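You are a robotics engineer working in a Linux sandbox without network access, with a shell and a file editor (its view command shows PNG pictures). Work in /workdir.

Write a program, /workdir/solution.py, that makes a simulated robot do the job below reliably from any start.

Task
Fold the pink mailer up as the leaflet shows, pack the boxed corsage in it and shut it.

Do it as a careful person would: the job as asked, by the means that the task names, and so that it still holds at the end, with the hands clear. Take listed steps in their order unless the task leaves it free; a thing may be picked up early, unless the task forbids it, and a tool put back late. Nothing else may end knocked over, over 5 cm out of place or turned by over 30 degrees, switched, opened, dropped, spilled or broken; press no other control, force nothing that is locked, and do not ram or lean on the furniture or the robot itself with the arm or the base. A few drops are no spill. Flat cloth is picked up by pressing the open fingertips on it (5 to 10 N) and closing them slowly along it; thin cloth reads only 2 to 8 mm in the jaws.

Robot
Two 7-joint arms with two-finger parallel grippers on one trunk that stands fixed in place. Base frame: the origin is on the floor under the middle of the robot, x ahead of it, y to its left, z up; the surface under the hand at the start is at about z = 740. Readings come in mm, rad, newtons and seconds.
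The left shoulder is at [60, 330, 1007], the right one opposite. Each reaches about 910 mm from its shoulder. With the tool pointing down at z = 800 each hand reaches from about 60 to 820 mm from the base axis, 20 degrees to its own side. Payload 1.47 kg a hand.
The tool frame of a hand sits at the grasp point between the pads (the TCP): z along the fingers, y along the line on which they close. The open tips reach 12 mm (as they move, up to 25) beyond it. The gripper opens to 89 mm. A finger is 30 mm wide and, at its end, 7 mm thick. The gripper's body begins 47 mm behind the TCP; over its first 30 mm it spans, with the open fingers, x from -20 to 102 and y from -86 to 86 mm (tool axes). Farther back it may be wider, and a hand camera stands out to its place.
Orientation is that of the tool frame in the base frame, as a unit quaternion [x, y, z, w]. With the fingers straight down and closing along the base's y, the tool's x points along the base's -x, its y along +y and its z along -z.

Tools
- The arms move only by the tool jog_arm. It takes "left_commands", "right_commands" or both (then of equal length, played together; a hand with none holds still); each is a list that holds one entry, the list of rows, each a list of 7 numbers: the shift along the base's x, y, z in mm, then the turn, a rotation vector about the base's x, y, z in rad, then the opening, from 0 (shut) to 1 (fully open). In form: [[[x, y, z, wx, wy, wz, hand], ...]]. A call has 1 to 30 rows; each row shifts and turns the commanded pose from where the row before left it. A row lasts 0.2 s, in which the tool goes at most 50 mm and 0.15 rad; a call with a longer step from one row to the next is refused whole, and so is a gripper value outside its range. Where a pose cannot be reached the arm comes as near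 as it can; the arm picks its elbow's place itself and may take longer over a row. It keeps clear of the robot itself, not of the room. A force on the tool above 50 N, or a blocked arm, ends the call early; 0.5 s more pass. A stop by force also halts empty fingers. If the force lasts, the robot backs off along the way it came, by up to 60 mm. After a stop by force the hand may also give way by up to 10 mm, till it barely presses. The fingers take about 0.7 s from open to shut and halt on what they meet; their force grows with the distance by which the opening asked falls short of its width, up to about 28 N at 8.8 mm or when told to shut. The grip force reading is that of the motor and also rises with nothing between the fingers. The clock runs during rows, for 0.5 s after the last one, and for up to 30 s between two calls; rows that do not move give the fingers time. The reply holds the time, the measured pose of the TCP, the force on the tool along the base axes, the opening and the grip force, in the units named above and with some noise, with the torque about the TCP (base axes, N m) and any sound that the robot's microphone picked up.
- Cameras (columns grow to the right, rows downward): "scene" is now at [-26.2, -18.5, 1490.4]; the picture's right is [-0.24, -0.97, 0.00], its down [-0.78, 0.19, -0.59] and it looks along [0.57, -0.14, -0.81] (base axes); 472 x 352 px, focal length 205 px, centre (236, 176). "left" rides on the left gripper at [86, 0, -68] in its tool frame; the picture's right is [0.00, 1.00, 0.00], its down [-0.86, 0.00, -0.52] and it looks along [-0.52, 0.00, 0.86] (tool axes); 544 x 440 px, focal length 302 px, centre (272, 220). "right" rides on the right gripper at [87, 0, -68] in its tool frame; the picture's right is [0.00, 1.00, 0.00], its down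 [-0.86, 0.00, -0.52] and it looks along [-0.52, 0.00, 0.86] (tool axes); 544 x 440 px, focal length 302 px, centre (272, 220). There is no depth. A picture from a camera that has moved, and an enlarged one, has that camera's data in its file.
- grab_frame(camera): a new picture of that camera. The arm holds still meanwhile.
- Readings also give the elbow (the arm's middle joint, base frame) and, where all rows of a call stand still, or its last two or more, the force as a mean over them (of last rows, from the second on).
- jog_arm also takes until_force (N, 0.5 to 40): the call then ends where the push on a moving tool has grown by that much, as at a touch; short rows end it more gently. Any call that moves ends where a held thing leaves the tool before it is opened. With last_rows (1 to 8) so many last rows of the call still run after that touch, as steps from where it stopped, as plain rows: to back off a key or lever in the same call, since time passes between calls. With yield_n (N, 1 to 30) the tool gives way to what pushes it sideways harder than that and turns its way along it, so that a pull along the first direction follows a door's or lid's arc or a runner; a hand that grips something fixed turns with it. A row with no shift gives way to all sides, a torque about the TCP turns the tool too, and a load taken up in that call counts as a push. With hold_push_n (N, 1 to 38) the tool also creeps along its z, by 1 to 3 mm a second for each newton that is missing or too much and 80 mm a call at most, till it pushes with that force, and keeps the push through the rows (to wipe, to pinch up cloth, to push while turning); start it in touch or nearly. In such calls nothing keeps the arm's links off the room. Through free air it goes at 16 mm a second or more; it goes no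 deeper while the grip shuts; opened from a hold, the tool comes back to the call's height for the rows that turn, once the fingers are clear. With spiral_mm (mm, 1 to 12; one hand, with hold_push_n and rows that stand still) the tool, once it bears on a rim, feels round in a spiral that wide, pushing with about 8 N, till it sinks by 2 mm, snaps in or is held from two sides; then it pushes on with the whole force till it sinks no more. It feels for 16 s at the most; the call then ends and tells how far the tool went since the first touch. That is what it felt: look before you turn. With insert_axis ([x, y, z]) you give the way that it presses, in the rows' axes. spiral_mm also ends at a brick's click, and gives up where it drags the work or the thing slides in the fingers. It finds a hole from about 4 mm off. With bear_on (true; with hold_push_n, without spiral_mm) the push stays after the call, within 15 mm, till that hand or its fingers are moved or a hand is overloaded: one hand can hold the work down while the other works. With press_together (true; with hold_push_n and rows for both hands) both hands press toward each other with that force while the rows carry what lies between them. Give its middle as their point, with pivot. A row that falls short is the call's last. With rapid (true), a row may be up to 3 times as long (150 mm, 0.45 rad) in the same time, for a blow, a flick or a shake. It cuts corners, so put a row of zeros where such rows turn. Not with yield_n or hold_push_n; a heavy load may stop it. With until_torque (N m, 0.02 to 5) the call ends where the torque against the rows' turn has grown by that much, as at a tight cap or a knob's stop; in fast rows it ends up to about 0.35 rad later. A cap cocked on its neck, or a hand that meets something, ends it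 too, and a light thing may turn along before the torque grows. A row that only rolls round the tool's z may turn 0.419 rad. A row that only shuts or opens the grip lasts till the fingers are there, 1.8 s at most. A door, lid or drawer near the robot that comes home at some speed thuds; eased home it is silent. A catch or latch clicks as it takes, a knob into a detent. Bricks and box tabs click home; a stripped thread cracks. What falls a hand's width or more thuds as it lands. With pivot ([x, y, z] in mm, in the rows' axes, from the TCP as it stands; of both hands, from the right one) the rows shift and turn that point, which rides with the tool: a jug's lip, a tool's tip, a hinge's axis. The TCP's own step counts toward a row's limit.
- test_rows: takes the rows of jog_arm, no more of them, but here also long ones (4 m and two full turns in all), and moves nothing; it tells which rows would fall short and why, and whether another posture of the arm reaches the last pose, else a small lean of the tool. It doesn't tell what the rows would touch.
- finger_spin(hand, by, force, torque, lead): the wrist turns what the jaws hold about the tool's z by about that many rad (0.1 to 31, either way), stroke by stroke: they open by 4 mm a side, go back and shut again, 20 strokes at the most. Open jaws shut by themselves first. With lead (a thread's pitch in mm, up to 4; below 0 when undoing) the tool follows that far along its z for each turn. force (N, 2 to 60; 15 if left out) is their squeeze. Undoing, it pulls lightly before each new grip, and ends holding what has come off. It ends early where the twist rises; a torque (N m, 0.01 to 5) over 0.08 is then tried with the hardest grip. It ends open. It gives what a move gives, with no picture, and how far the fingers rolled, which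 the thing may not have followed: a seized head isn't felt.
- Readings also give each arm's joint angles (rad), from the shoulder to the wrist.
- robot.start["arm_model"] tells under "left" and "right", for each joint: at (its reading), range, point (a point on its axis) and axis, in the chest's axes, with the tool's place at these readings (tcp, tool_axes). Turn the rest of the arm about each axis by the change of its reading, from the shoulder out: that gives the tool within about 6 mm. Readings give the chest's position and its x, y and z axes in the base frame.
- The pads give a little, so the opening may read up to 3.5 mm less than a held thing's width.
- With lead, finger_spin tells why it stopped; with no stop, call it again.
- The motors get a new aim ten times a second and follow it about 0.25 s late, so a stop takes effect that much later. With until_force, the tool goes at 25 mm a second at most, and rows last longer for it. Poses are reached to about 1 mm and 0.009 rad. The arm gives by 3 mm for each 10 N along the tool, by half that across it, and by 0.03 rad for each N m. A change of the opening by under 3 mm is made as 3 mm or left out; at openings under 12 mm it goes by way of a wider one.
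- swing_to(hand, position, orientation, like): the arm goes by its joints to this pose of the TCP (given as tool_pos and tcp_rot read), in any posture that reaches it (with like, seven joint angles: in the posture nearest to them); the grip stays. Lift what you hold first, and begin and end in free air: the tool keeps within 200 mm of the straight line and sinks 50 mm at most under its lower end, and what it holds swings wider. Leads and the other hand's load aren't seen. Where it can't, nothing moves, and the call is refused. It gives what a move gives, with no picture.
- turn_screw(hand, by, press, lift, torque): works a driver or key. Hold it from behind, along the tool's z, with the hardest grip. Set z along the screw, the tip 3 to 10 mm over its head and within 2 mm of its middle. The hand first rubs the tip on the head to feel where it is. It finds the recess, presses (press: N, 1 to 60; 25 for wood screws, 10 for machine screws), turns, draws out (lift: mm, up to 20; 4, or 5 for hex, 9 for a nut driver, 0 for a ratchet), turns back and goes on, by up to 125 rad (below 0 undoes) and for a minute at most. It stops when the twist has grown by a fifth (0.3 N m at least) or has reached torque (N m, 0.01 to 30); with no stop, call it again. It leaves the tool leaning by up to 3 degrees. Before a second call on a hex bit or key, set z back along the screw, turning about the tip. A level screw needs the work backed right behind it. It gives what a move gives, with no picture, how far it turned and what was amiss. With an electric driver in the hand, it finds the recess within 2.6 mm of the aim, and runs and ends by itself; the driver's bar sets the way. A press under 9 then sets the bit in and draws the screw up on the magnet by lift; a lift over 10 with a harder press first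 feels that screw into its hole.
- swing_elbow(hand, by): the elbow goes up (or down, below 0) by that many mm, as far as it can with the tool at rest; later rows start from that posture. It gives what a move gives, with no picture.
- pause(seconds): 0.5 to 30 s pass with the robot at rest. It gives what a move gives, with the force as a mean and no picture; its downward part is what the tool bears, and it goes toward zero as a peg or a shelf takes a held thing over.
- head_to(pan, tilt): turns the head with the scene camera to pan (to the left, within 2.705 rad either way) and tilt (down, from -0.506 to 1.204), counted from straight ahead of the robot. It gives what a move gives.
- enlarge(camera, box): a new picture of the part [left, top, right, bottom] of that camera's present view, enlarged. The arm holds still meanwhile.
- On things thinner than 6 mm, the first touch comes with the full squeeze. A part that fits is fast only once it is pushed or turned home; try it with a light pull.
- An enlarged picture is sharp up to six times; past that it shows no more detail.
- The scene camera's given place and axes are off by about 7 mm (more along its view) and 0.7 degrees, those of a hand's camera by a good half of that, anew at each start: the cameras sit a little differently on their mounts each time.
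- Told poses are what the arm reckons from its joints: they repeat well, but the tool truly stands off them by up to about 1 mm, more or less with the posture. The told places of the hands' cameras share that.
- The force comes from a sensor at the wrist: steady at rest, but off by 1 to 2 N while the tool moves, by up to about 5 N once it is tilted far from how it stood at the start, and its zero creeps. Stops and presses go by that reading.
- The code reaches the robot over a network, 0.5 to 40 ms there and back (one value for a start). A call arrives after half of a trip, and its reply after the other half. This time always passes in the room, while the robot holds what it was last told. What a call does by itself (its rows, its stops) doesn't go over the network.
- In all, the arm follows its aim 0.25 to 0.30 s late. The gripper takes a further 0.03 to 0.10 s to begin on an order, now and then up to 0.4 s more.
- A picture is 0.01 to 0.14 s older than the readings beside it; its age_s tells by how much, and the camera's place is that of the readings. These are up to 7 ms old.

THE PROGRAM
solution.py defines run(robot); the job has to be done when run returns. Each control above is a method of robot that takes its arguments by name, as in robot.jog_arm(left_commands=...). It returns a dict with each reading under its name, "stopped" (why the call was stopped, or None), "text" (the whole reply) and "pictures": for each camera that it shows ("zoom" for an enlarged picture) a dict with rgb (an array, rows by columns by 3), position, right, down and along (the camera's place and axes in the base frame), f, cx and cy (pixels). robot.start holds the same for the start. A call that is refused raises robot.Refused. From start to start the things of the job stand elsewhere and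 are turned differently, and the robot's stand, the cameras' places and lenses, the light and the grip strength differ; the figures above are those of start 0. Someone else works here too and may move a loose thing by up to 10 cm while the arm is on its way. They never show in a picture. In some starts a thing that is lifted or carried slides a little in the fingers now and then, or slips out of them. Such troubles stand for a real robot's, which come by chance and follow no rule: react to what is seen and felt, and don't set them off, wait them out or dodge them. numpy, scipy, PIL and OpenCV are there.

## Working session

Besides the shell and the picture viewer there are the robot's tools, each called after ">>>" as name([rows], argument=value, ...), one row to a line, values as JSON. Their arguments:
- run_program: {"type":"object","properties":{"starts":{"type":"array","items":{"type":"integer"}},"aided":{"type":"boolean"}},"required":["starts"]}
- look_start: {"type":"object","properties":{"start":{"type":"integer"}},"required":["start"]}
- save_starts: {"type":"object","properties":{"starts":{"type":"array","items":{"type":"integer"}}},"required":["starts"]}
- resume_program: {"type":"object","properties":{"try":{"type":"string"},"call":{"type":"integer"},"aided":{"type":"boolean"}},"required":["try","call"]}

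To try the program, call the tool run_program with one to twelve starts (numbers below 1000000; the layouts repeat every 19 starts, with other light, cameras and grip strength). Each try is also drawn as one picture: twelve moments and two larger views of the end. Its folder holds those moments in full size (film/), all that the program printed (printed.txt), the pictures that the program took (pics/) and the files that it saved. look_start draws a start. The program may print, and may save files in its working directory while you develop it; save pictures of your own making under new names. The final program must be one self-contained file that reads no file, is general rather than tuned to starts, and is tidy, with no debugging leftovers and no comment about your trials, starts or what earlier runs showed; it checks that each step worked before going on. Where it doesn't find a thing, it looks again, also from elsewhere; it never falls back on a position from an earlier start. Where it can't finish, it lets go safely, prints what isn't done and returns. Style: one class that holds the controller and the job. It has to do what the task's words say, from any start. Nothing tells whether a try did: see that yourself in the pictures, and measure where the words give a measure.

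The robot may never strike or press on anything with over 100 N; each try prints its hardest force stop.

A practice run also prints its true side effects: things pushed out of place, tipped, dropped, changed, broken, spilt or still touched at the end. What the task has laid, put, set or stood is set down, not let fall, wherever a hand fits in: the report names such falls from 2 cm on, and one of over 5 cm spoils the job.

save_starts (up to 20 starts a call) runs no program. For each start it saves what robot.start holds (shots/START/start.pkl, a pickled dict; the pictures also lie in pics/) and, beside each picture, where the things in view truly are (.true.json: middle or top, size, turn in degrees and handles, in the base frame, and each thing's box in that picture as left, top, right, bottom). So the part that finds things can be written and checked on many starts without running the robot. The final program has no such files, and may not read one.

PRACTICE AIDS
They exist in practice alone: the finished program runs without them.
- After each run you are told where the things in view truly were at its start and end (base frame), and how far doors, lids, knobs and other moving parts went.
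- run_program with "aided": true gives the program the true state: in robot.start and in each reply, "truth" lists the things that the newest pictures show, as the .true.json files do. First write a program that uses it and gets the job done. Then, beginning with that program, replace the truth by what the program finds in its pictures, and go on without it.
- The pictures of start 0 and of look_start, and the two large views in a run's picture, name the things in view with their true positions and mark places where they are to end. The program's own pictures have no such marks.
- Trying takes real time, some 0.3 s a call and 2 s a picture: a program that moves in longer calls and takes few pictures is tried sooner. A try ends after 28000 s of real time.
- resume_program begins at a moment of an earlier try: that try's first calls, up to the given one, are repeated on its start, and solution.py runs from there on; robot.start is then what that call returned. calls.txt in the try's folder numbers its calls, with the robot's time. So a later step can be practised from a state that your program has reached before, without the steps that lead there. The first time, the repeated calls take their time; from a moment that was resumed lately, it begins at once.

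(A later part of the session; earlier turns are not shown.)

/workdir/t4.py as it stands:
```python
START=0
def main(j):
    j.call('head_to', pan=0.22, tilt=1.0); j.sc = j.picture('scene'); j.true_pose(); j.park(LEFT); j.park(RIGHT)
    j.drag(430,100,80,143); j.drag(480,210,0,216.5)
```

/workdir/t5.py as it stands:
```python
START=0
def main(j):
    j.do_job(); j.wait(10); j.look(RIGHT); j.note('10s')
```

```bash
cd /workdir && ls && wc -l core.py dev.py t5.py t4.py && cat core.py
```

```text
__pycache__
all_scene.png
base.py
core.py
core_v1.py
core_v2.py
dev.py
e1.py
e2.py
e3.py
e4.py
fitik.py
geo.py
k2.py
k3.py
k4.py
k5.py
k6.py
k7.py
k8.py
k9.py
kin.py
l.sh
mk.sh
mk2.sh
mont.py
o1.txt
o2.txt
pics
poses.pkl
rect.py
room.py
runs
shots
solution.py
start0
t1.py
t2.py
t3.py
t4.py
t5.py
v.sh
w.sh
  792 core.py
  101 dev.py
    3 t5.py
    4 t4.py
  900 total
import numpy as np
import cv2
from scipy.spatial.transform import Rotation

LEFT, RIGHT = 1, -1
NAME = {LEFT: 'left', RIGHT: 'right'}
DOWN = np.diag([-1.0, 1.0, -1.0])
FULL = 89.0
ELBOW_ROOM = {LEFT: 700.0, RIGHT: 325.0}
ELBOW_IN = {LEFT: 390.0, RIGHT: 280.0}

CARD = 3.0
HALF_U, HALF_V = 56.5, 93.2
WALL = 59.0
EAR_V = 89.9
LID, TUCK, WING_V = 109.5, 53.0, 82.0
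HINGES = ['front wall', 'back wall', 'lid', 'tuck flap'] + [
    f'{side} {part}' for side in NAME.values() for part in ('front ear', 'back ear', 'outer wall', 'wall top', 'inner wall', 'lid wing')]


def vec(*x):
    return np.array(x, float)


def rot(axis, degrees):
    return Rotation.from_euler(axis, degrees, degrees=True).as_matrix()


def cos(degrees):
    return np.cos(np.radians(degrees))


def sin(degrees):
    return np.sin(np.radians(degrees))


def polar(degrees, radius, height=1.5):
    return radius * cos(degrees), height + radius * sin(degrees)


def hand(side, lean=0.0, yaw=0.0, pitch=0.0, swing=0.0):
    """Tool axes in the mailer's frame: fingers down, turned by yaw, then the wrist leant out to
    its own side, pitched toward the robot and swung round the vertical toward the robot."""
    return rot('z', side * swing) @ rot('y', -pitch) @ rot('x', -side * lean) @ rot('z', side * yaw) @ DOWN


def on_lid(angle, along, v=0.0, inward=0.0):
    """A point in the frame of the lid, which stands this many degrees forward of upright."""
    return vec(HALF_U + 0.5, v, WALL + 1.5) + rot('y', -angle) @ vec(-inward, 0, along)


def on_tuck(angle, fold, along, v=0.0, inward=0.0):
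    return on_lid(angle, LID, v) + rot('y', -angle - fold) @ vec(-inward, 0, along)


def reach(width):
    """How far the fingertips stand beyond the TCP at this opening."""
    return np.sqrt(55.0 ** 2 - (width / 2 - 9) ** 2) - 30


class Trouble(Exception):
    """A step that could not be finished."""


class MailerJob:
    def __init__(self, robot):
        self.robot = robot
        self.reading = robot.start
        self.aim, self.width, self.strain = {}, {}, {}
        for side in NAME:
            self.aim[side] = self.measured(side)
            self.width[side] = float(self.reading[NAME[side] + '_opening'])
        self.origin, self.axes = vec(0, 0, 740), np.eye(3)
        self.fold = dict.fromkeys(HINGES, 0.0)
        self.clicks = 0

    # ------------------------------------------------------------------ motion

    def call(self, tool, **arguments):
        reply = getattr(self.robot, tool)(**arguments)
        self.clicks += reply['text'].count('click')
        if 'left_tool_pos' in reply:
            self.reading = reply
        return reply

    def measured(self, side):
        name = NAME[side]
        return vec(*self.reading[name + '_tool_pos']), Rotation.from_quat(self.reading[name + '_tcp_rot']).as_matrix()

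    def force(self, side):
        return self.axes.T @ vec(*self.reading[NAME[side] + '_contact_force'])

    @property
    def heading(self):
        return np.degrees(np.arctan2(self.axes[1, 0], self.axes[0, 0]))

    def world(self, point):
        return self.origin + np.asarray(point, float) @ self.axes.T

    def local(self, point):
        return (np.asarray(point, float) - self.origin) @ self.axes

    def tip(self, side):
        position, axes = self.measured(side)
        return self.local(position + axes[:, 2] * reach(self.reading[NAME[side] + '_opening']))

    def at(self, point, axes, width=0.0, toward=None):
        """The way point that puts the middle between the fingertips on a point of the mailer's frame,
        or, with toward, the inner edge of the fingertip that lies in that direction."""
        offset = vec(0, 0, reach(width))
        if toward is not None:
            offset[1] = width / 2 * np.sign(axes[:, 1] @ toward)
        return self.world(point - axes @ offset), self.axes @ axes, width

    @staticmethod
    def rows(start, way, step, turn):
        (position, axes), rows = start, []
        for goal, goal_axes, width in way:
            shift = goal - position
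            spin = Rotation.from_matrix(goal_axes @ axes.T).as_rotvec()
            count = max(1, int(np.ceil(max(np.linalg.norm(shift) / step, np.linalg.norm(spin) / turn))))
            rows += [[*map(float, shift / count), *map(float, spin / count), float(np.clip(width / FULL, 0, 1))]] * count
            position, axes = goal, goal_axes
        return rows

    def move(self, ways, step=45.0, turn=0.145, **options):
        """Plays lists of way points (position, axes, opening), one list for each hand that moves."""
        rows = {side: self.rows(self.aim[side], way, step, turn) for side, way in ways.items()}
        count = max(map(len, rows.values()))
        for side, way in ways.items():
            rows[side] += [[0.0] * 6 + rows[side][-1][6:]] * (count - len(rows[side]))
            self.aim[side], self.width[side] = way[-1][:2], way[-1][2]
        for first in range(0, count, 30):
            commands = {NAME[side] + '_commands': [part[first:first + 30]] for side, part in rows.items()}
            stopped = self.call('jog_arm', **commands, **options)['stopped']
            if stopped:
                break
        for side in ways:
            if stopped or options or np.linalg.norm(self.measured(side)[0] - self.aim[side][0]) > 8 + np.linalg.norm(self.force(side)):
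                self.settle(side)
        return stopped

    def go(self, side, *way, **options):
        return self.move({side: list(way)}, **options)

    def here(self, side, shift=(0, 0, 0), width=None):
        position, axes = self.aim[side]
        return position + self.axes @ vec(*shift), axes, self.width[side] if width is None else width

    def settle(self, side):
        self.aim[side] = self.measured(side)

    def wait(self, seconds):
        self.call('pause', seconds=seconds)

    # ------------------------------------------------------------------ arm postures

    def chain(self, side, joints):
        """Tool position, tool axes, joint places and joint axes for many postures at once."""
        model = self.robot.start['arm_model'][NAME[side]]
        points = np.array(model['point']) + self.robot.start['chest position']
        turn, shift = np.broadcast_to(np.eye(3), (len(joints), 3, 3)), np.zeros((len(joints), 3))
        places, axes = [], []
        for point, axis, angle in zip(points, np.array(model['axis']), (joints - model['at']).T):
            places.append(turn @ point + shift)
            axes.append(turn @ axis)
            turn = turn @ Rotation.from_rotvec(np.outer(angle, axis)).as_matrix()
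            shift = places[-1] - turn @ point
        tool = turn @ (np.array(model['tcp']) + self.robot.start['chest position']) + shift
        return tool, turn @ np.array(model['tool_axes']).T, np.stack(places, 1), np.stack(axes, 1)

    def approach(self, side, joints, position, axes, elbow_y=None):
        """One least-motion step of many postures toward a tool pose; also gives the error and the joint places."""
        tool, tool_axes, places, joint_axes = self.chain(side, joints)
        jacobian = np.concatenate([np.cross(joint_axes, tool[:, None] - places) / 1000, joint_axes], 2)
        error = np.hstack([(position - tool) / 1000, Rotation.from_matrix(axes @ tool_axes.transpose(0, 2, 1)).as_rotvec()])
        if elbow_y is not None:
            lever = np.cross(joint_axes, places[:, 3:4] - places)[:, :, 1:2] / 1000
            lever[:, 3:] = 0
            jacobian = np.concatenate([jacobian, lever], 2)
            error = np.hstack([error, (elbow_y - places[:, 3, 1])[:, None] / 1000])
        square = jacobian.transpose(0, 2, 1) @ jacobian + 1e-4 * np.eye(error.shape[1])
        step = (jacobian @ np.linalg.solve(square, error[:, :, None]))[:, :, 0]
        step /= np.maximum(1, np.abs(step).max(1, keepdims=True) / 0.6)
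        return joints + step, np.linalg.norm(error, axis=1), places

    def cramp(self, side, joints, places):
        """How near postures are to a joint's end, the other arm or the room beside the shoulder; 1 is too near."""
        limits = np.array(self.robot.start['arm_model'][NAME[side]]['range'])
        room = np.degrees(np.minimum(joints - limits[:, 0], limits[:, 1] - joints))
        room[:, 3] = np.minimum(room[:, 3] + 8, np.degrees(joints[:, 3]) - 20)
        outside = side * places[:, 3:5, 1].T - np.array([[ELBOW_ROOM[side]], [ELBOW_ROOM[side] + 25]])
        return np.maximum.reduce([(30 - room.min(1)) / 20, (outside.max(0) + 50) / 50, (ELBOW_IN[side] - side * places[:, 3, 1]) / 200])

    def strain_of(self, side, joints, start, way):
        """The worst cramp or haste of the joints that each posture leads to along a way."""
        (position, axes), worst = start, np.zeros(len(joints))
        for row in self.rows(start, way, 45.0, 0.145):
            position, axes = position + row[:3], Rotation.from_rotvec(row[3:6]).as_matrix() @ axes
            before = joints
            for _ in range(2):
                joints, _, places = self.approach(side, joints, position, axes)
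            worst = np.maximum.reduce([worst, self.cramp(side, joints, places), np.abs(joints - before).max(1) / 0.36])
        return worst

    def postures(self, side, position, axes):
        """Postures all round the elbow's circle that put the tool in this pose."""
        seeds = np.radians([[q1, q2, q3, 130, q5, q6, 0] for q1, q2, q3 in ((35, -5, 0), (-30, 20, 60), (90, 20, -60), (90, -30, -90))
                            for q5, q6 in ((-30, 55), (80, 50), (-90, 50), (-90, -50))])
        elbows = side * np.arange(100, min(ELBOW_ROOM[side], 600), 27)
        joints = np.tile(seeds, (len(elbows), 1))
        for _ in range(30):
            joints, error, _ = self.approach(side, joints, position, axes, np.repeat(elbows, len(seeds)))
        joints = (joints[error < 0.003] + np.pi) % (2 * np.pi) - np.pi
        return joints[np.unique(joints.round(1), axis=0, return_index=True)[1]]

    def enter(self, side, way):
        """Goes to the first point of a way through free air, in a posture that can follow the rest."""
        now = vec(*self.reading[NAME[side] + '_joint angles'])
        staying = self.strain_of(side, now[None], self.aim[side], way)[0]
        joints = self.postures(side, *way[0][:2]) if staying > 0.75 else []
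        if len(joints):
            strain = self.strain_of(side, joints, way[0][:2], way)
            detour = np.zeros(len(joints))
            room = max(ELBOW_ROOM[side], *side * self.chain(side, now[None])[2][0, 3:5, 1])
            for part in np.linspace(0.1, 0.9, 9):
                tool, _, places, _ = self.chain(side, now + (joints - now) * part)
                astray = tool - (1 - part) * self.aim[side][0] - part * way[0][0]
                detour = np.maximum.reduce([detour, (np.linalg.norm(astray, axis=1) - 50) / 100, (-astray[:, 2] - 15) / 30,
                                            (side * places[:, 3:5, 1].T - room).max(0) / 20])
            cost = np.maximum(strain, 0.5) + 0.02 * np.abs(joints - now).sum(1) + 0.3 * (joints[:, 5] < 0) + detour
            for best in np.argsort(cost)[:min(4, sum(cost < staying))]:
                self.note(f'plan {NAME[side]} stay {staying:.2f} best {strain[best]:.2f}+{detour[best]:.2f} {np.degrees(joints[best]).round()}')
                try:
                    self.call('swing_to', hand=NAME[side], position=way[0][0].tolist(), like=joints[best].tolist(),
                              orientation=Rotation.from_matrix(way[0][1]).as_quat().tolist())
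                except self.robot.Refused as why:
                    self.note(f'plan refused {why}')
                    continue
                self.settle(side)
                break
        self.go(side, way[0])

    # ------------------------------------------------------------------ holding

    def hold(self, side, u, v, push=20.0, lean=35.0, yaw=0.0, pull=0.0):
        """Bears on the card with the shut fingers while the other hand works."""
        axes = hand(side, lean, yaw)

        def over(height, out=0.0):
            return self.at(vec(u, side * (v + out), CARD + 7 * sin(lean) + height), axes)

        self.enter(side, [over(130, 50), over(60, 5), over(1), over(68), over(143, 90)])
        self.look(side)
        self.go(side, over(60, 5), over(12), over(1))
        self.bear(side, push, vec(-0.12 * push - pull, side * 0.04 * push, 0))
        self.note('hold', side)

    def bear(self, side, push, shift, sink=0.0):
        """Presses down and stays so; shift makes up for the way in which the arm gives sideways."""
        press = dict(hold_push_n=push, bear_on=True, insert_axis=[0, 0, -1])
        idle = self.force(side)
        parts = ((0, 0.3), (0.1, 0.6), (0.3, 0.9), (0.6, 1), (0.9, 1), (1, 1), (1, 1), (1, 1)) + ((1, 1),) * int(sink / 3)
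        self.go(side, *[self.here(side, shift * across - vec(0, 0, sink * down)) for across, down in parts], **press)
        ease = (self.force(side) - idle) * vec(0.55, 0.55, 0)
        if np.linalg.norm(ease) > 2:
            self.go(side, *[self.here(side, ease * part) for part in (0.5, 1, 1)], **press)
            shift = shift + ease
        self.strain[side] = shift - vec(0, 0, 0.38 * push)

    def ease(self, side, rise=12.0):
        """Takes the push off a hand that bears down."""
        position, axes = self.measured(side)
        self.aim[side] = position + self.axes @ self.strain.pop(side), axes
        self.go(side, *[(point, axes, self.width[side]) for point in
                        ((position + self.aim[side][0]) / 2, position, position + vec(0, 0, rise))])
        self.settle(side)

    def let_up(self, side):
        self.ease(side)
        self.go(side, self.here(side, (0, 0, 55)), self.here(side, (0, side * 90, 130)))

    def drag(self, x, y, u, v):
        """Slides the blank to a place and squares it, held lightly by its edges at (u, v) between the two hands."""
        def beside(side, gap, height, part=0.0):
            turn = rot('z', self.heading * (1 - part))
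            spot = self.origin + (goal - self.origin) * part + turn @ vec(u, side * (v + 15 + gap), height + reach(0))
            return spot, turn @ hand(side, yaw=90), 0.0

        def slide(side, gap):
            count = int(max(abs(self.heading) / 4, np.linalg.norm(goal - self.origin) / 14)) + 1
            return [beside(side, gap, 0.7, part) for part in (0, 0, *np.linspace(0, 1, count + 1), 1)]

        goal = vec(x, y, self.origin[2])
        for side in NAME:
            self.enter(side, [beside(side, 8, 170), *slide(side, 0), beside(side, 8, 170, 1)])
        self.look(RIGHT)
< truncated lines 348-532 >
...inger(side, 90, 115, 12, 45, 1), self.finger(side, 115, 125, 12, 0, -1)]

        path = [vec(0, -side * 60 * (1 - cos(angle)), 60 * sin(angle)) for angle in (6, 18, 34, 50, 66)]
        self.flick(side, NAME[side] + ' inner wall', (-24, side * 216.5), (0, side), 0, 6.5, path, fold() + leave(), 64)
        self.fold_until(side, NAME[side] + ' outer wall', 22, fold, leave, 0.5)

    def rolling(self, side):
        """The shut fingers tip the inner wall over; then they open and go down astride the outer wall."""
        points = [(*polar(35, 115), 0), *[(*polar(angle, 90), 0) for angle in (42, 55, 70, 85, 95)]]
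        points += [(*polar(angle, 34, 60.7), width) for angle, width in
                   ((120, 0), (135, 0), (135, 17), (135, 34), (135, 34), (150, 34), (165, 34), (180, 34))]
        way = [self.finger(side, x + 7, z, 12, width, -1) for x, z, width in points]
        return way + [self.finger(side, x, z, lean, 34, 1) for x, z, lean in ((4, 48, 8), (2.5, 38, 3), (2, 28, 0))]

    def seat(self, side, u, z, width, pitch=36, out=0.0):
        """The jaws astride a side wall, pitched so far that the palm can reach its top."""
        return self.at(vec(u, side * (EAR_V + out), z), hand(side, pitch=pitch), width)

    def seating(self, side):
        return [self.seat(side, 8, 31, 34, 24, -12)] + [self.seat(side, 28, 31, width, out=out) for width, out in
                                                        ((34, -12), (28, -8), (20, -4), (14, -2))]

    def side_over(self, side, first):
        """Rolls the inner wall over the ears and pinches it against the outer wall."""
        self.enter(side, [self.finger(side, 115, 125, 12, 0, -1), *self.rolling(side), *self.seating(side),
                          self.clasp(side, 10, 0), self.clasp(side, 85, 0), self.clasp(side, 110, 0, 90)])
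        self.look(side)
        way = self.rolling(side)
        self.go(side, *way[:-4])
        self.note('rolled', side)
        if first:
            self.bear(-side, 23, vec(-1.5, -side * 5, 0), 14)
        self.go(side, *way[-4:])
        self.go(side, *self.seating(side), *[self.seat(side, 28, 31, 0)] * 18)
        self.note('pinched', side, -side)
        if first:
            self.slacken(-side)
        if self.reading[NAME[side] + '_opening'] > 15:
            raise Trouble(f'the {NAME[side]} inner wall is jammed')

    def lean_on(self, side, load, most, width=None):
        """Moves a hand that is in touch toward feeling this force, sinking by no more than most."""
        miss = load - self.force(side)
        sink = np.clip(0.3 * miss[2], -3, most)
        shift = vec(-0.3 * sink, side * 0.5 * sink, -sink) - np.clip(0.3 * miss, -2, 2) * vec(1, 1, 0)
        return self.go(side, *[self.here(side, shift * part, width) for part in (0.5, 0.9, 1)], step=5)

    def latch(self, side):
        """Presses the top of a pinched wall down with the palm, while the inner finger works its tabs into their slots."""
        idle, heard = self.force(side), self.clicks
        middle = self.tip(side)[1]

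        def pad(z, roll, width):
            return self.at(vec(28, middle - side * 4.5, z), rot('x', side * roll) @ hand(side, pitch=36), width, vec(0, -side, 0))

        self.go(side, *[pad(31, 0, 13)] * 2, pad(31, 5, 19), *[pad(31, 10, 25)] * 2, pad(20, 10, 25), step=4)
        self.lean_on(side, idle + vec(0, -side * 2, 18), 5)
        self.fine('palm', side)
        for push, out, most, width in ((18, 3, 1, 18), (28, 4, 3.5, 18), (33, 3, 1.5, 18), (35, 0, 1.2, 13), (36, 0, 1.2, 27),
                                       (38, 0, 1.2, 13), (40, 0, 1.2, 27), (41, 0, 1.2, 13), (42, 0, 1.2, 27)):
            stopped = self.lean_on(side, idle + vec(0, -side * out, push), most, width)
            self.fine(f'push {push}', side)
            if stopped or self.clicks > heard:
                break
        for _ in range(3 * (self.clicks > heard)):
            if self.lean_on(side, idle + vec(0, -side * 2, 30), 2, 18) or self.force(side)[2] > idle[2] + 24:
                break
            self.fine('home', side)
        self.go(side, pad(27, 10, 25), pad(31, 5, 19), pad(31, 0, 13), *[self.seat(side, 28, 31, 0, out=side * middle - EAR_V)] * 5)
        self.note(f'latched {self.clicks - heard}', side, -side)
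        return self.clicks > heard

    def side_wall(self, side, first):
        self.side_up(side)
        if first:
            self.pinch_ears(-side)
        self.side_over(side, first)
        if not any(self.latch(side) for _ in range(3)):
            raise Trouble(f'the tabs of the {NAME[side]} wall are not in their slots')
        self.fold.update({NAME[side] + part: 90.0 for part in (' outer wall', ' wall top', ' inner wall', ' front ear', ' back ear')})
        self.go(side, *[self.here(side, width=30)] * 2, self.clasp(side, 33, 22), self.clasp(side, 10, 22), *[self.clasp(side, 10, 0)] * 5)

    def clasp(self, side, z, width, out=0.0):
        """The jaws astride the middle of a finished side wall."""
        return self.at(vec(-12, side * (EAR_V + out), z), hand(side, pitch=18), width)

    def carry(self, side, x, y):
        """Slides the mailer to another place by the wall that this hand pinches."""
        shift = (vec(x, y, self.origin[2]) - self.origin) @ self.axes
        self.go(side, *[self.here(side, shift * part) for part in (0.1, 0.3, 0.5, 0.7, 0.9, 1, 1)])
        self.origin = self.world(shift)

    def keep(self, side):
        """Holds the mailer down by the wall that this hand pinches."""
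        self.bear(side, 20, vec(-2, side * 3, 0))

    def take_wall(self, side):
        self.enter(side, [self.clasp(side, 110, 40, 60), self.clasp(side, 70, 40), self.clasp(side, 10, 26),
                          self.clasp(side, 85, 30), self.clasp(side, 110, 30, 90)])
        self.look(side)
        self.go(side, self.clasp(side, 75, 40), self.clasp(side, 40, 26), self.clasp(side, 10, 26), *[self.clasp(side, 10, 0)] * 5)
        self.keep(side)

    def leave_wall(self, side):
        self.ease(side, 0.5)
        self.go(side, *[self.here(side, width=30)] * 2, self.clasp(side, 85, 30), self.clasp(side, 110, 30, 90))

    # ------------------------------------------------------------------ lid

    @property
    def lid(self):
        """How far the lid stands forward of upright."""
        return self.fold['lid'] + self.fold['back wall'] - 90

    def lid_back(self, side):
        """Bends the lid back, out of the way of the second side wall."""
        def tip(angle, gap=0.0):
            point = vec(HALF_U + 85 * sin(angle) - (8 + gap) * cos(angle), side * 40, 60.5 + 85 * cos(angle) + (8 + gap) * sin(angle))
            return self.at(point, hand(side, 8, pitch=36 - angle / 4))

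        def entry():
            return self.at(vec(-10, side * 150, 170), hand(side, 8, pitch=20))

        def bend():
            return [tip(-5, 25), *[tip(angle) for angle in (-5, 8, 22, 36, 48, 48, 48, 25)], tip(0, 20), entry()]

        self.enter(side, [entry(), *bend()])
        self.look(side, 'lid')
        for _ in range(3):
            self.go(side, *bend())
            self.look(side, 'lid')
            self.note('lid back', side)
            if self.lid < -9:
                return
        raise Trouble('the lid stands in the way of the side wall')

    def tuck(self, side):
        """Pinches the tuck and creases it by tilting the hand one way while it takes the lid the other way."""
        def pose(angle, fold, width, along=14.0, v=35.0):
            return self.at(on_tuck(angle, fold, along, side * v), hand(side, 12, 90, angle + fold), width)

        def fold():
            lid, tuck = self.lid, self.fold['tuck flap']
            way = [pose(lid, tuck, 50, 20, 120), pose(lid, tuck, 50), *[pose(lid, tuck, 0)] * 5]
            return way + [pose(lid + (-58 - lid) * part, tuck + (112 - tuck) * part, 0) for part in np.linspace(0, 1, 9)]

        def leave():
            return [pose(-45, 85, 0), pose(-32, 60, 0), *[pose(-32, 60, 40)] * 3, pose(-32, 60, 40, 30, 160)]

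        self.enter(side, [pose(-15, 0, 60, 20, 170), *fold(), *leave()])
        self.look(side, 'lid', 'tuck flap')
        self.fold_until(side, 'tuck flap', 40, fold, leave, 0.5)

    def wing(self, side):
        """Sweeps a wing round with the shut fingers; the lid gives way meanwhile, first forward and then back."""
        def tip(angle, radius=37.0, gap=0.0, load=1.0):
            v = WING_V + radius * cos(angle) + (1.5 + gap) * sin(angle) + 3
            inward = radius * sin(angle) - (1.5 + gap) * cos(angle) - 7 * np.clip(3 * cos(angle), -1, 1)
            point = on_lid(self.lid + 13 * load * cos(angle), 54, side * v, inward)
            return self.at(point, hand(side, 78, 90, self.lid))

        def fold():
            return [tip(0, 85, 18, 0), tip(0, 37, 14, 0)] + [tip(angle) for angle in (*range(0, 147, 15), 152, 152)]

        def leave():
            return [tip(130), tip(105), tip(80, load=0), tip(50, 50, 10, 0), tip(20, 110, 0, 0)]

        self.enter(side, [tip(20, 110, 10, 0), *fold(), *leave(), self.clasp(side, 130, 0, 100)])
        self.look(side, 'lid')
        self.fold_until(side, NAME[side] + ' lid wing', 78, fold, leave, 7)

    def steady(self, side):
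        """Holds the mailer down by the top of a side wall, from outside, clear of the lid."""
        axes = hand(side, lean=62)

        def over(height, out=0.0):
            return self.at(vec(-5, side * (88 + out), WALL + 3.5 + 7 * sin(62) + height), axes)

        self.enter(side, [over(50, 100), over(1), over(70), over(140, 90)])
        self.look(side)
        self.go(side, over(15, 5), over(6), over(1))
        self.bear(side, 15, vec(-1.5, side * 1.0, 0))

    def shut(self, side):
        """Draws the lid down with the far finger and steers the tuck in behind the front wall with the near one."""
        def hook(angle, along, pitch, width=FULL, gap=0.0):
            return self.at(on_lid(angle, along, side * 15, -1.5 - gap), hand(side, 0, 90, pitch), width, vec(1, 0, 0))

        def die(angle, fold, along, down):
            far, near = on_lid(angle, along, 0, -1.5), on_tuck(angle, fold, down, 0, -1.5)
            chord = far - near
            return hook(angle, along, np.degrees(np.arctan2(chord[2], chord[0])), np.linalg.norm(chord))

        def press(height):
            return self.at(vec(-35, side * 15, WALL + 3 + height), hand(side, 5, 90))

        def draw():
            return [hook(self.lid, 140, -8, gap=8), hook(self.lid, 97, -8, gap=8)] + [
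                hook(angle, np.interp(angle, (10, 50), (97, 84)), np.interp(angle, (20, 50), (-8, -26)))
                for angle in range(-20, 51, 10) if angle > self.lid]

        def steer():
            return [die(50, 35, 76, 44), die(50, 50, 70, 42), die(51, 70, 70, 42), die(52, 85, 70, 42), die(53, 100, 70, 42),
                    die(54, 114, 70, 42), die(58, 114, 70, 41), die(62, 112, 70, 38), die(67, 108, 70, 32)]

        def close():
            return [die(70, 95, 70, 24), hook(73, 70, 0, 52), hook(76, 72, -14, 40), hook(82, 76, -14, 30), hook(88, 80, -12, 24),
                    press(4), press(3)]

        def leave():
            return [press(30), self.at(vec(-20, side * 160, 170), hand(side, 10, 90))]

        self.enter(side, [hook(-25, 180, -5, gap=-10), *draw(), *steer(), *close(), *leave()])
        self.look(side, 'lid')
        self.go(side, *draw())
        self.note('drawn', side, -side)
        self.go(side, *steer())
        self.note('steered', side, -side)
        self.go(side, *close())
        self.note('closed', side, -side)
        self.go(side, press(-5), step=2, until_force=5)
        self.note('home', side, -side)
        self.let_up(-side)
        self.wait(6)
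        self.go(side, *leave())
        self.look(side, 'lid')
        self.note('shut')

    # ------------------------------------------------------------------ corsage

    def pack(self, side):
        """Takes the corsage by its long sides and sets it down in the mailer."""
        def over(height, width):
            return vec(*place, self.origin[2] + height + reach(min(width, 54))), rot('z', angle) @ DOWN, width

        def inside(height, u=-7.0, v=0.0, width=0.0):
            position, tool, _ = self.at(vec(u, side * v, height), hand(side, yaw=90), 54)
            return position, tool, width

        def bring():
            return [over(35, 0), inside(40, -20, 200), inside(92, -52, 165), inside(92, -52), inside(92), inside(28)]

        place, angle = self.find_corsage()
        self.enter(side, [over(150, 80), over(19, 80), *bring(), inside(130, -45)])
        place, angle = self.find_corsage(side)
        self.go(side, over(60, 80), over(19, 80), *[over(19, 0)] * 5)
        self.note('corsage held', side)
        self.go(side, *bring())
        self.go(side, inside(16), step=2, until_force=3)
        self.note('corsage down', side)
        self.go(side, *[self.here(side, width=61)] * 3, inside(85, width=61), inside(130, -45, width=61))
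        self.look(side)

    # ------------------------------------------------------------------ the job

    def park(self, side):
        y = max(self.world((60, 0, 0))[1] + side * 300, -265)
        self.enter(side, [(vec(430, y, self.origin[2] + 250), hand(side, yaw=50), FULL)])

    def views(self, side):
        """Pictures of the flat blank from one hand, turned three ways."""
        way = []
        for yaw, u, height in ((35, 60, 240), (135, 60, 240), (85, -20, 170)):
            axes = hand(side, yaw=yaw)
            place = self.world((u, 0, height)) + axes[:, 0] * 60 + vec(0, side * 30, 0)
            way.append((np.clip(place, (330, 50 if side == LEFT else -200, 0), (520, 400 if side == LEFT else 150, 2000)), axes, FULL))
        self.enter(side, way)
        pictures = []
        for point in way:
            self.go(side, point)
            pictures.append(self.picture(NAME[side]))
        self.park(side)
        return pictures

    def do_job(self):
        x = self.survey() + 132
        self.drag(x, np.interp(x, (385, 467), (185, 20)), 80, 143)
        self.hold(LEFT, 22, 30, 35, pull=3)
        self.front_wall(RIGHT)
        self.back_wall(RIGHT)
        self.let_up(LEFT)
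        self.hold(LEFT, 0, 135, 20, 40)
        self.back_over(RIGHT)
        self.let_up(LEFT)

        self.drag(430, 210, 0, 216.5)
        self.hold(RIGHT, -14, 142, 20, 0, 85)
        self.ears(LEFT)
        self.straddle(LEFT)
        self.let_up(RIGHT)
        self.ears(RIGHT)

        self.side_wall(RIGHT, first=True)
        self.free_ears(LEFT)
        self.carry(RIGHT, 415, 138)
        self.keep(RIGHT)
        self.lid_back(LEFT)
        self.side_wall(LEFT, first=False)
        self.keep(LEFT)
        self.leave_wall(RIGHT)

        self.tuck(RIGHT)
        self.wing(RIGHT)
        self.take_wall(RIGHT)
        self.leave_wall(LEFT)
        self.wing(LEFT)
        self.leave_wall(RIGHT)

        self.pack(RIGHT)
        self.steady(LEFT)
        self.shut(RIGHT)
```

```bash
cd /workdir && cat dev.py t5.py t4.py mk2.sh l.sh v.sh w.sh
```

```text
import builtins, json, time, traceback
np.set_printoptions(precision=1, suppress=True, linewidth=200)
_log = open('log.txt', 'w')
def log(*a): builtins.print(*a, file=_log, flush=True)

MODEL = {'left': {'at': [0.60214, -0.52936, -0.29199, 2.2403, -0.14818, 1.41249, -2.77246], 'range': [[-3.05433, 3.05433], [-2.02458, 2.05949], [-3.05433, 3.05433], [-0.05236, 3.15905], [-3.05433, 3.05433], [-1.65806, 3.10669], [-3.05433, 3.05433]], 'point': [[60.0, 330.0, 0.0], [60.0, 330.0, 0.0], [-61.9, 413.8, 252.9], [-17.6, 401.7, 278.3], [312.9, 285.1, 300.4], [312.9, 285.1, 300.4], [383.9, 257.5, 203.5]], 'axis': [[0.0, 0.0, -1.0], [0.5665, 0.8241, 0.0], [0.4161, -0.286, -0.8632], [0.3377, 0.93, -0.1454], [-0.9203, 0.3586, 0.1565], [0.3632, 0.9317, 0.0005], [-0.0013, 0.0, 1.0]], 'slides': [False, False, False, False, False, False, False], 'tcp': [384.1, 257.5, 53.7], 'tool_axes': [[-1.0, 0.0025, -0.0013], [0.0025, 1.0, 0.0], [0.0013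, 0.0, -1.0]]}, 'right': {'at': [0.74037, -0.13317, -0.23021, 2.01568, -0.03229, 1.25507, -2.61887], 'range': [[-3.05433, 3.05433], [-2.02458, 2.05949], [-3.05433, 3.05433], [-0.05236, 3.15905], [-3.05433, 3.05433], [-1.65806, 3.10669], [-3.05433, 3.05433]], 'point': [[60.0, -330.0, 0.0], [60.0, -330.0, 0.0], [31.3, -356.3, 290.4], [76.7, -330.9, 297.2], [381.0, -158.7, 264.7], [381.0, -158.7, 264.7], [447.0, -120.8, 167.8]], 'axis': [[0.0, 0.0, 1.0], [-0.6746, 0.7382, 0.0], [-0.0981, -0.0896, 0.9911], [-0.4899, 0.8713, 0.0303], [0.8241, 0.4741, -0.3098], [-0.4988, 0.8667, -0.0003], [0.0008, 0.0001, -1.0]], 'slides': [False, False, False, False, False, False, False], 'tcp': [447.1, -120.8, 18.0], 'tool_axes': [[-1.0, 0.0006, -0.0008], [0.0006, 1.0, 0.0001], [0.0008, 0.0001, -1.0]]}}
class Dev(MailerJob):
    def __init__(s, robot, n=0):
        s.n = n; s.truth = {}; s.fresh = set(); s.t0 = time.time()
        s.take(robot.start)
        robot.start.setdefault('arm_model', MODEL); robot.start.setdefault('chest position', [0, 0, 1007])
        MailerJob.__init__(s, robot)
        s.true_pose()
    def take(s, r):
        if r.get('truth'): s.fresh = set()
        for t in r.get('truth') or []: s.truth[t['name']] = t; s.fresh.add(t['name'])
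    def call(s, tool, **kw):
        s.n += 1
        r = MailerJob.call(s, tool, **kw); s.take(r)
        if 'left_tool_pos' in r:
            with open('q.jsonl', 'a') as o: o.write(json.dumps({'n': s.n, 'tool': tool, 'kw': kw, **{k: r[k] for k in r if k.split('_')[0] in ('left', 'right', 'clock') and ' allow' not in k}}, default=lambda a: np.asarray(a).tolist()) + '\n')
        if r.get('stopped') and 'as much as was asked' not in r['stopped']:
            log('STOP', s.n, r['stopped'][:120])
            if ('blocked' in r['stopped'] or 'limit' in r['stopped']) and 'latch' not in [f.name for f in traceback.extract_stack()]: s.arms(); raise Trouble('stop')
        return r
    def move(s, ways, **kw):
        st = MailerJob.move(s, ways, **kw)
        for h in ways:
            p, R = s.measured(h); e = p - ways[h][-1][0]; er = Rotation.from_matrix(R @ ways[h][-1][1].T).magnitude()
            if (np.linalg.norm(e) > 5 or er > 0.05) and not kw:
                log('OFF', s.n, NAME[h], s.axes.T @ e, round(er, 3), s.force(h), s.reading['text'][:150] if np.linalg.norm(e) > 25 else '')
                if np.linalg.norm(e) > 25: s.arms(); raise Trouble('short')
            if h == RIGHT and s.reading['right_elbow'][1] < -335: log('ELBOW', s.n, s.reading['right_elbow'])
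        return st
    def true_fit(s):
        M = {'pink mailer': ('centre', (0, 0)), 'pink mailer front wall': ('pivot', (-56.5, 0)), 'pink mailer back wall': ('pivot', (56.5, 0)),
             'pink mailer left outer wall': ('pivot', (0, 93.2)), 'pink mailer right outer wall': ('pivot', (0, -93.2))}
        P = [(q, s.truth[n][k][:2]) for n, (k, q) in M.items() if n in s.fresh]
        if len(P) < 3: return None
        a, b = np.array([p[0] for p in P], float), np.array([p[1] for p in P], float)
        H = (a - a.mean(0)).T @ (b - b.mean(0)); ang = np.degrees(np.arctan2(H[0, 1] - H[1, 0], H[0, 0] + H[1, 1]))
        R = rot('z', ang); return vec(*(b.mean(0) - R[:2, :2] @ a.mean(0)), 740), ang
    def true_pose(s):
        f = s.true_fit()
        if f: s.origin, s.axes = f[0], rot('z', f[1])
        s.fold.update({n[12:]: t['now'] for n, t in s.truth.items() if 'now' in t and n in s.fresh})
    def angles(s):
        return {(''.join(w[0] for w in n.split()[2:]) if n != 'pink mailer lid' else 'lid'): round(t['now']) for n, t in s.truth.items() if 'now' in t and n in s.fresh}
    def note(s, tag, *hs):
        f = s.true_fit(); m = s.truth.get('pink mailer', {})
        box = f"d{s.local(f[0])[:2]} {f[1] - np.degrees(np.arctan2(s.axes[1, 0], s.axes[0, 0])):.1f}" if f else '?'
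        if m.get('tilt'): box += f" TILT{m['tilt']}"
        log(f"[{s.n} {s.reading['clock']:.0f}s] {tag}", *[f"{NAME[h][0]}{s.tip(h)} F{s.force(h)} w{s.reading[NAME[h] + '_opening']:.0f}" for h in hs],
            ' '.join(f'{k}={v}' for k, v in sorted(s.angles().items()) if abs(v) > 1 and (abs(v - 90) > 1 or len(k) == 2 or k == 'lid')), '|', box, ' '.join(l for l in s.reading['text'].split('\n') if l.startswith('heard')))
    def picture(s, cam):
        p = s.pic(cam); s.record(cam); return p
    def look(s, side, *hs):
        s.hs = hs; s.picture(NAME[side]); s.true_pose()
        s.zoom((30, 0, 50), 66); s.record('zoom'); s.true_pose(); s.hs = None
    def survey(s):
        s.call('head_to', pan=0.22, tilt=1.0); s.sc = s.picture('scene'); s.true_pose()
        s.park(LEFT); s.park(RIGHT); s.picture('scene'); s.zoom((70, 0, 0), 85); s.record('zoom')
        s.views(LEFT); s.views(RIGHT); s.zoom((70, 0, 0), 85); s.record('zoom'); s.true_pose()
        P = np.array([(456,-21),(421,32),(451,28),(344,89),(467,86),(426,211),(358,-1),(315,138),(320,156),(390,40),(292,52),(393,168),(428,40),(405,44),(440,-24),(362,100),(471,84),(473,172),(345,194)])
        return [322,228,265,228,272,222,215,178,185,215,190,222,280,220,332,222,272,290,178][np.argmin(np.linalg.norm(P - s.origin[:2], axis=1))]
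    def find_corsage(s, side=None):
        s.picture(NAME[side] if side else 'scene'); c = s.truth['boxed corsage']; s.zoom(s.local(vec(*c['centre'])), 35); s.record('zoom'); c = s.truth['boxed corsage']
        return c['centre'][:2], (c['yaw'] + 200) % 180 - 200
    def record(s, cam):
        f = s.true_fit()
        with open('looks.jsonl', 'a') as o:
            o.write(json.dumps({'n': s.n, 'cam': cam, 'hs': getattr(s, 'hs', None), 'step': [f.name for f in traceback.extract_stack() if f.filename.endswith('solution.py')][3:-1], 'q': {NAME[h]: s.reading[NAME[h] + '_joint angles'] for h in NAME}, 'pose': f and [*f[0][:2], f[1]], 'angles': {n[12:]: t['now'] for n, t in s.truth.items() if 'now' in t and n in s.fresh},
                                'corsage': s.truth.get('boxed corsage') if 'boxed corsage' in s.fresh else None,
                                'hands': {NAME[h]: [s.reading[NAME[h] + k] for k in ('_tool_pos', '_tcp_rot', '_opening')] for h in NAME}}) + '\n')
    def need(s, key, lo, hi=200):
        a = s.angles().get(key)
        if a is not None and not lo <= a <= hi: raise Trouble(f'{key}={a}')
    def pic(s, c): return s.call('grab_frame', camera=c)['pictures'][c]
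    def zoom(s, p=(0, 0, 30), half=55):
        if not hasattr(s, 'sc'): s.sc = s.robot.start['pictures']['scene'] if 'scene' in (s.robot.start.get('pictures') or {}) else s.pic('scene')
        c = s.sc; d = s.world(p) - c['position']; z = d @ c['along']; x = c['cx'] + c['f'] * (d @ c['right']) / z; y = c['cy'] + c['f'] * (d @ c['down']) / z
        return s.call('enlarge', camera='scene', box=[int(x - half), int(y - half * .75), int(x + half), int(y + half * .75)])
    def arms(s):
        for h in NAME: log('   ', NAME[h], 'elbow', vec(*s.reading[NAME[h] + '_elbow']), 'q', np.degrees(s.reading[NAME[h] + '_joint angles']).round())

def run(robot):
    j = Dev(robot, START)
    try: main(j)
    except Trouble as e: log('TROUBLE', e); j.note('end', LEFT, RIGHT); j.zoom((0, 0, 50), 45); j.pic('left'); j.pic('right')
    log('real', round(time.time() - j.t0))
def camzoom(j, cam, p, half=60):
    c = j.pic(cam); d = j.world(p) - c['position']; z = d @ c['along']; x = c['cx'] + c['f'] * (d @ c['right']) / z; y = c['cy'] + c['f'] * (d @ c['down']) / z
    x = np.clip(x, half, 544 - half); y = np.clip(y, half * .8, 440 - half * .8)
    return j.call('enlarge', camera=cam, box=[int(x - half), int(y - half * .8), int(x + half), int(y + half * .8)])
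def fine(j,tag,s=LEFT):
    n='pink mailer '+NAME[s]
    a={k[len(n):]:round(t['now'],1) for k,t in j.truth.items() if k.startswith(n) and 'now' in t and 'wall' in k}
    o,t,i=[a.get(k,0) for k in (' outer wall',' wall top',' inner wall')]
    log(f"[{j.n} {j.reading['clock']:.0f}] {tag}", j.tip(s), 'F',j.force(s),'T',np.round(j.reading[NAME[s]+'_wrist_torque'],2).tolist(),'w',j.reading[NAME[s]+'_opening'],'g',j.reading[NAME[s]+'_grip_force'],o,t,round(t+i,1),'other',j.force(-s), ' '.join(l for l in j.reading['text'].split('\n') if l.startswith('heard')))
Dev.fine = fine
START=0
def main(j):
    j.do_job(); j.wait(10); j.look(RIGHT); j.note('10s')
START=0
def main(j):
    j.call('head_to', pan=0.22, tilt=1.0); j.sc = j.picture('scene'); j.true_pose(); j.park(LEFT); j.park(RIGHT)
    j.drag(430,100,80,143); j.drag(480,210,0,216.5)
#!/bin/bash
cat core.py dev.py "$@" > solution.py; python3 -m py_compile solution.py
#!/bin/bash
# l.sh run-number [tail lines]: short logs of all starts of a run
for d in runs/$1_*; do echo "== $d"; grep -v "\] plan [lr]" $d/log.txt | tail -${2:-6} | cut -c1-190; done
#!/bin/bash
# v.sh [n pictures] [cols] [width] : log + montage of newest run
d=$(ls -d runs/* | tail -1); cat $d/log.txt 2>/dev/null
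n=${1:-3}; [ $n -gt 0 ] && python3 mont.py -c ${2:-3} -w ${3:-472} $(ls $d/pics/*.png | grep -v /000_ | tail -$n)
true
#!/bin/bash
./v.sh "$@" | sed 's/ [lr][bf]e=\(89\|9[01]\)//g; s/ [lr]\(iw\|ow\|wt\)=\(8[5-9]\|9[0-5]\)//g; s/ [bf]w=\(89\|9[01]\)//g'; date
```

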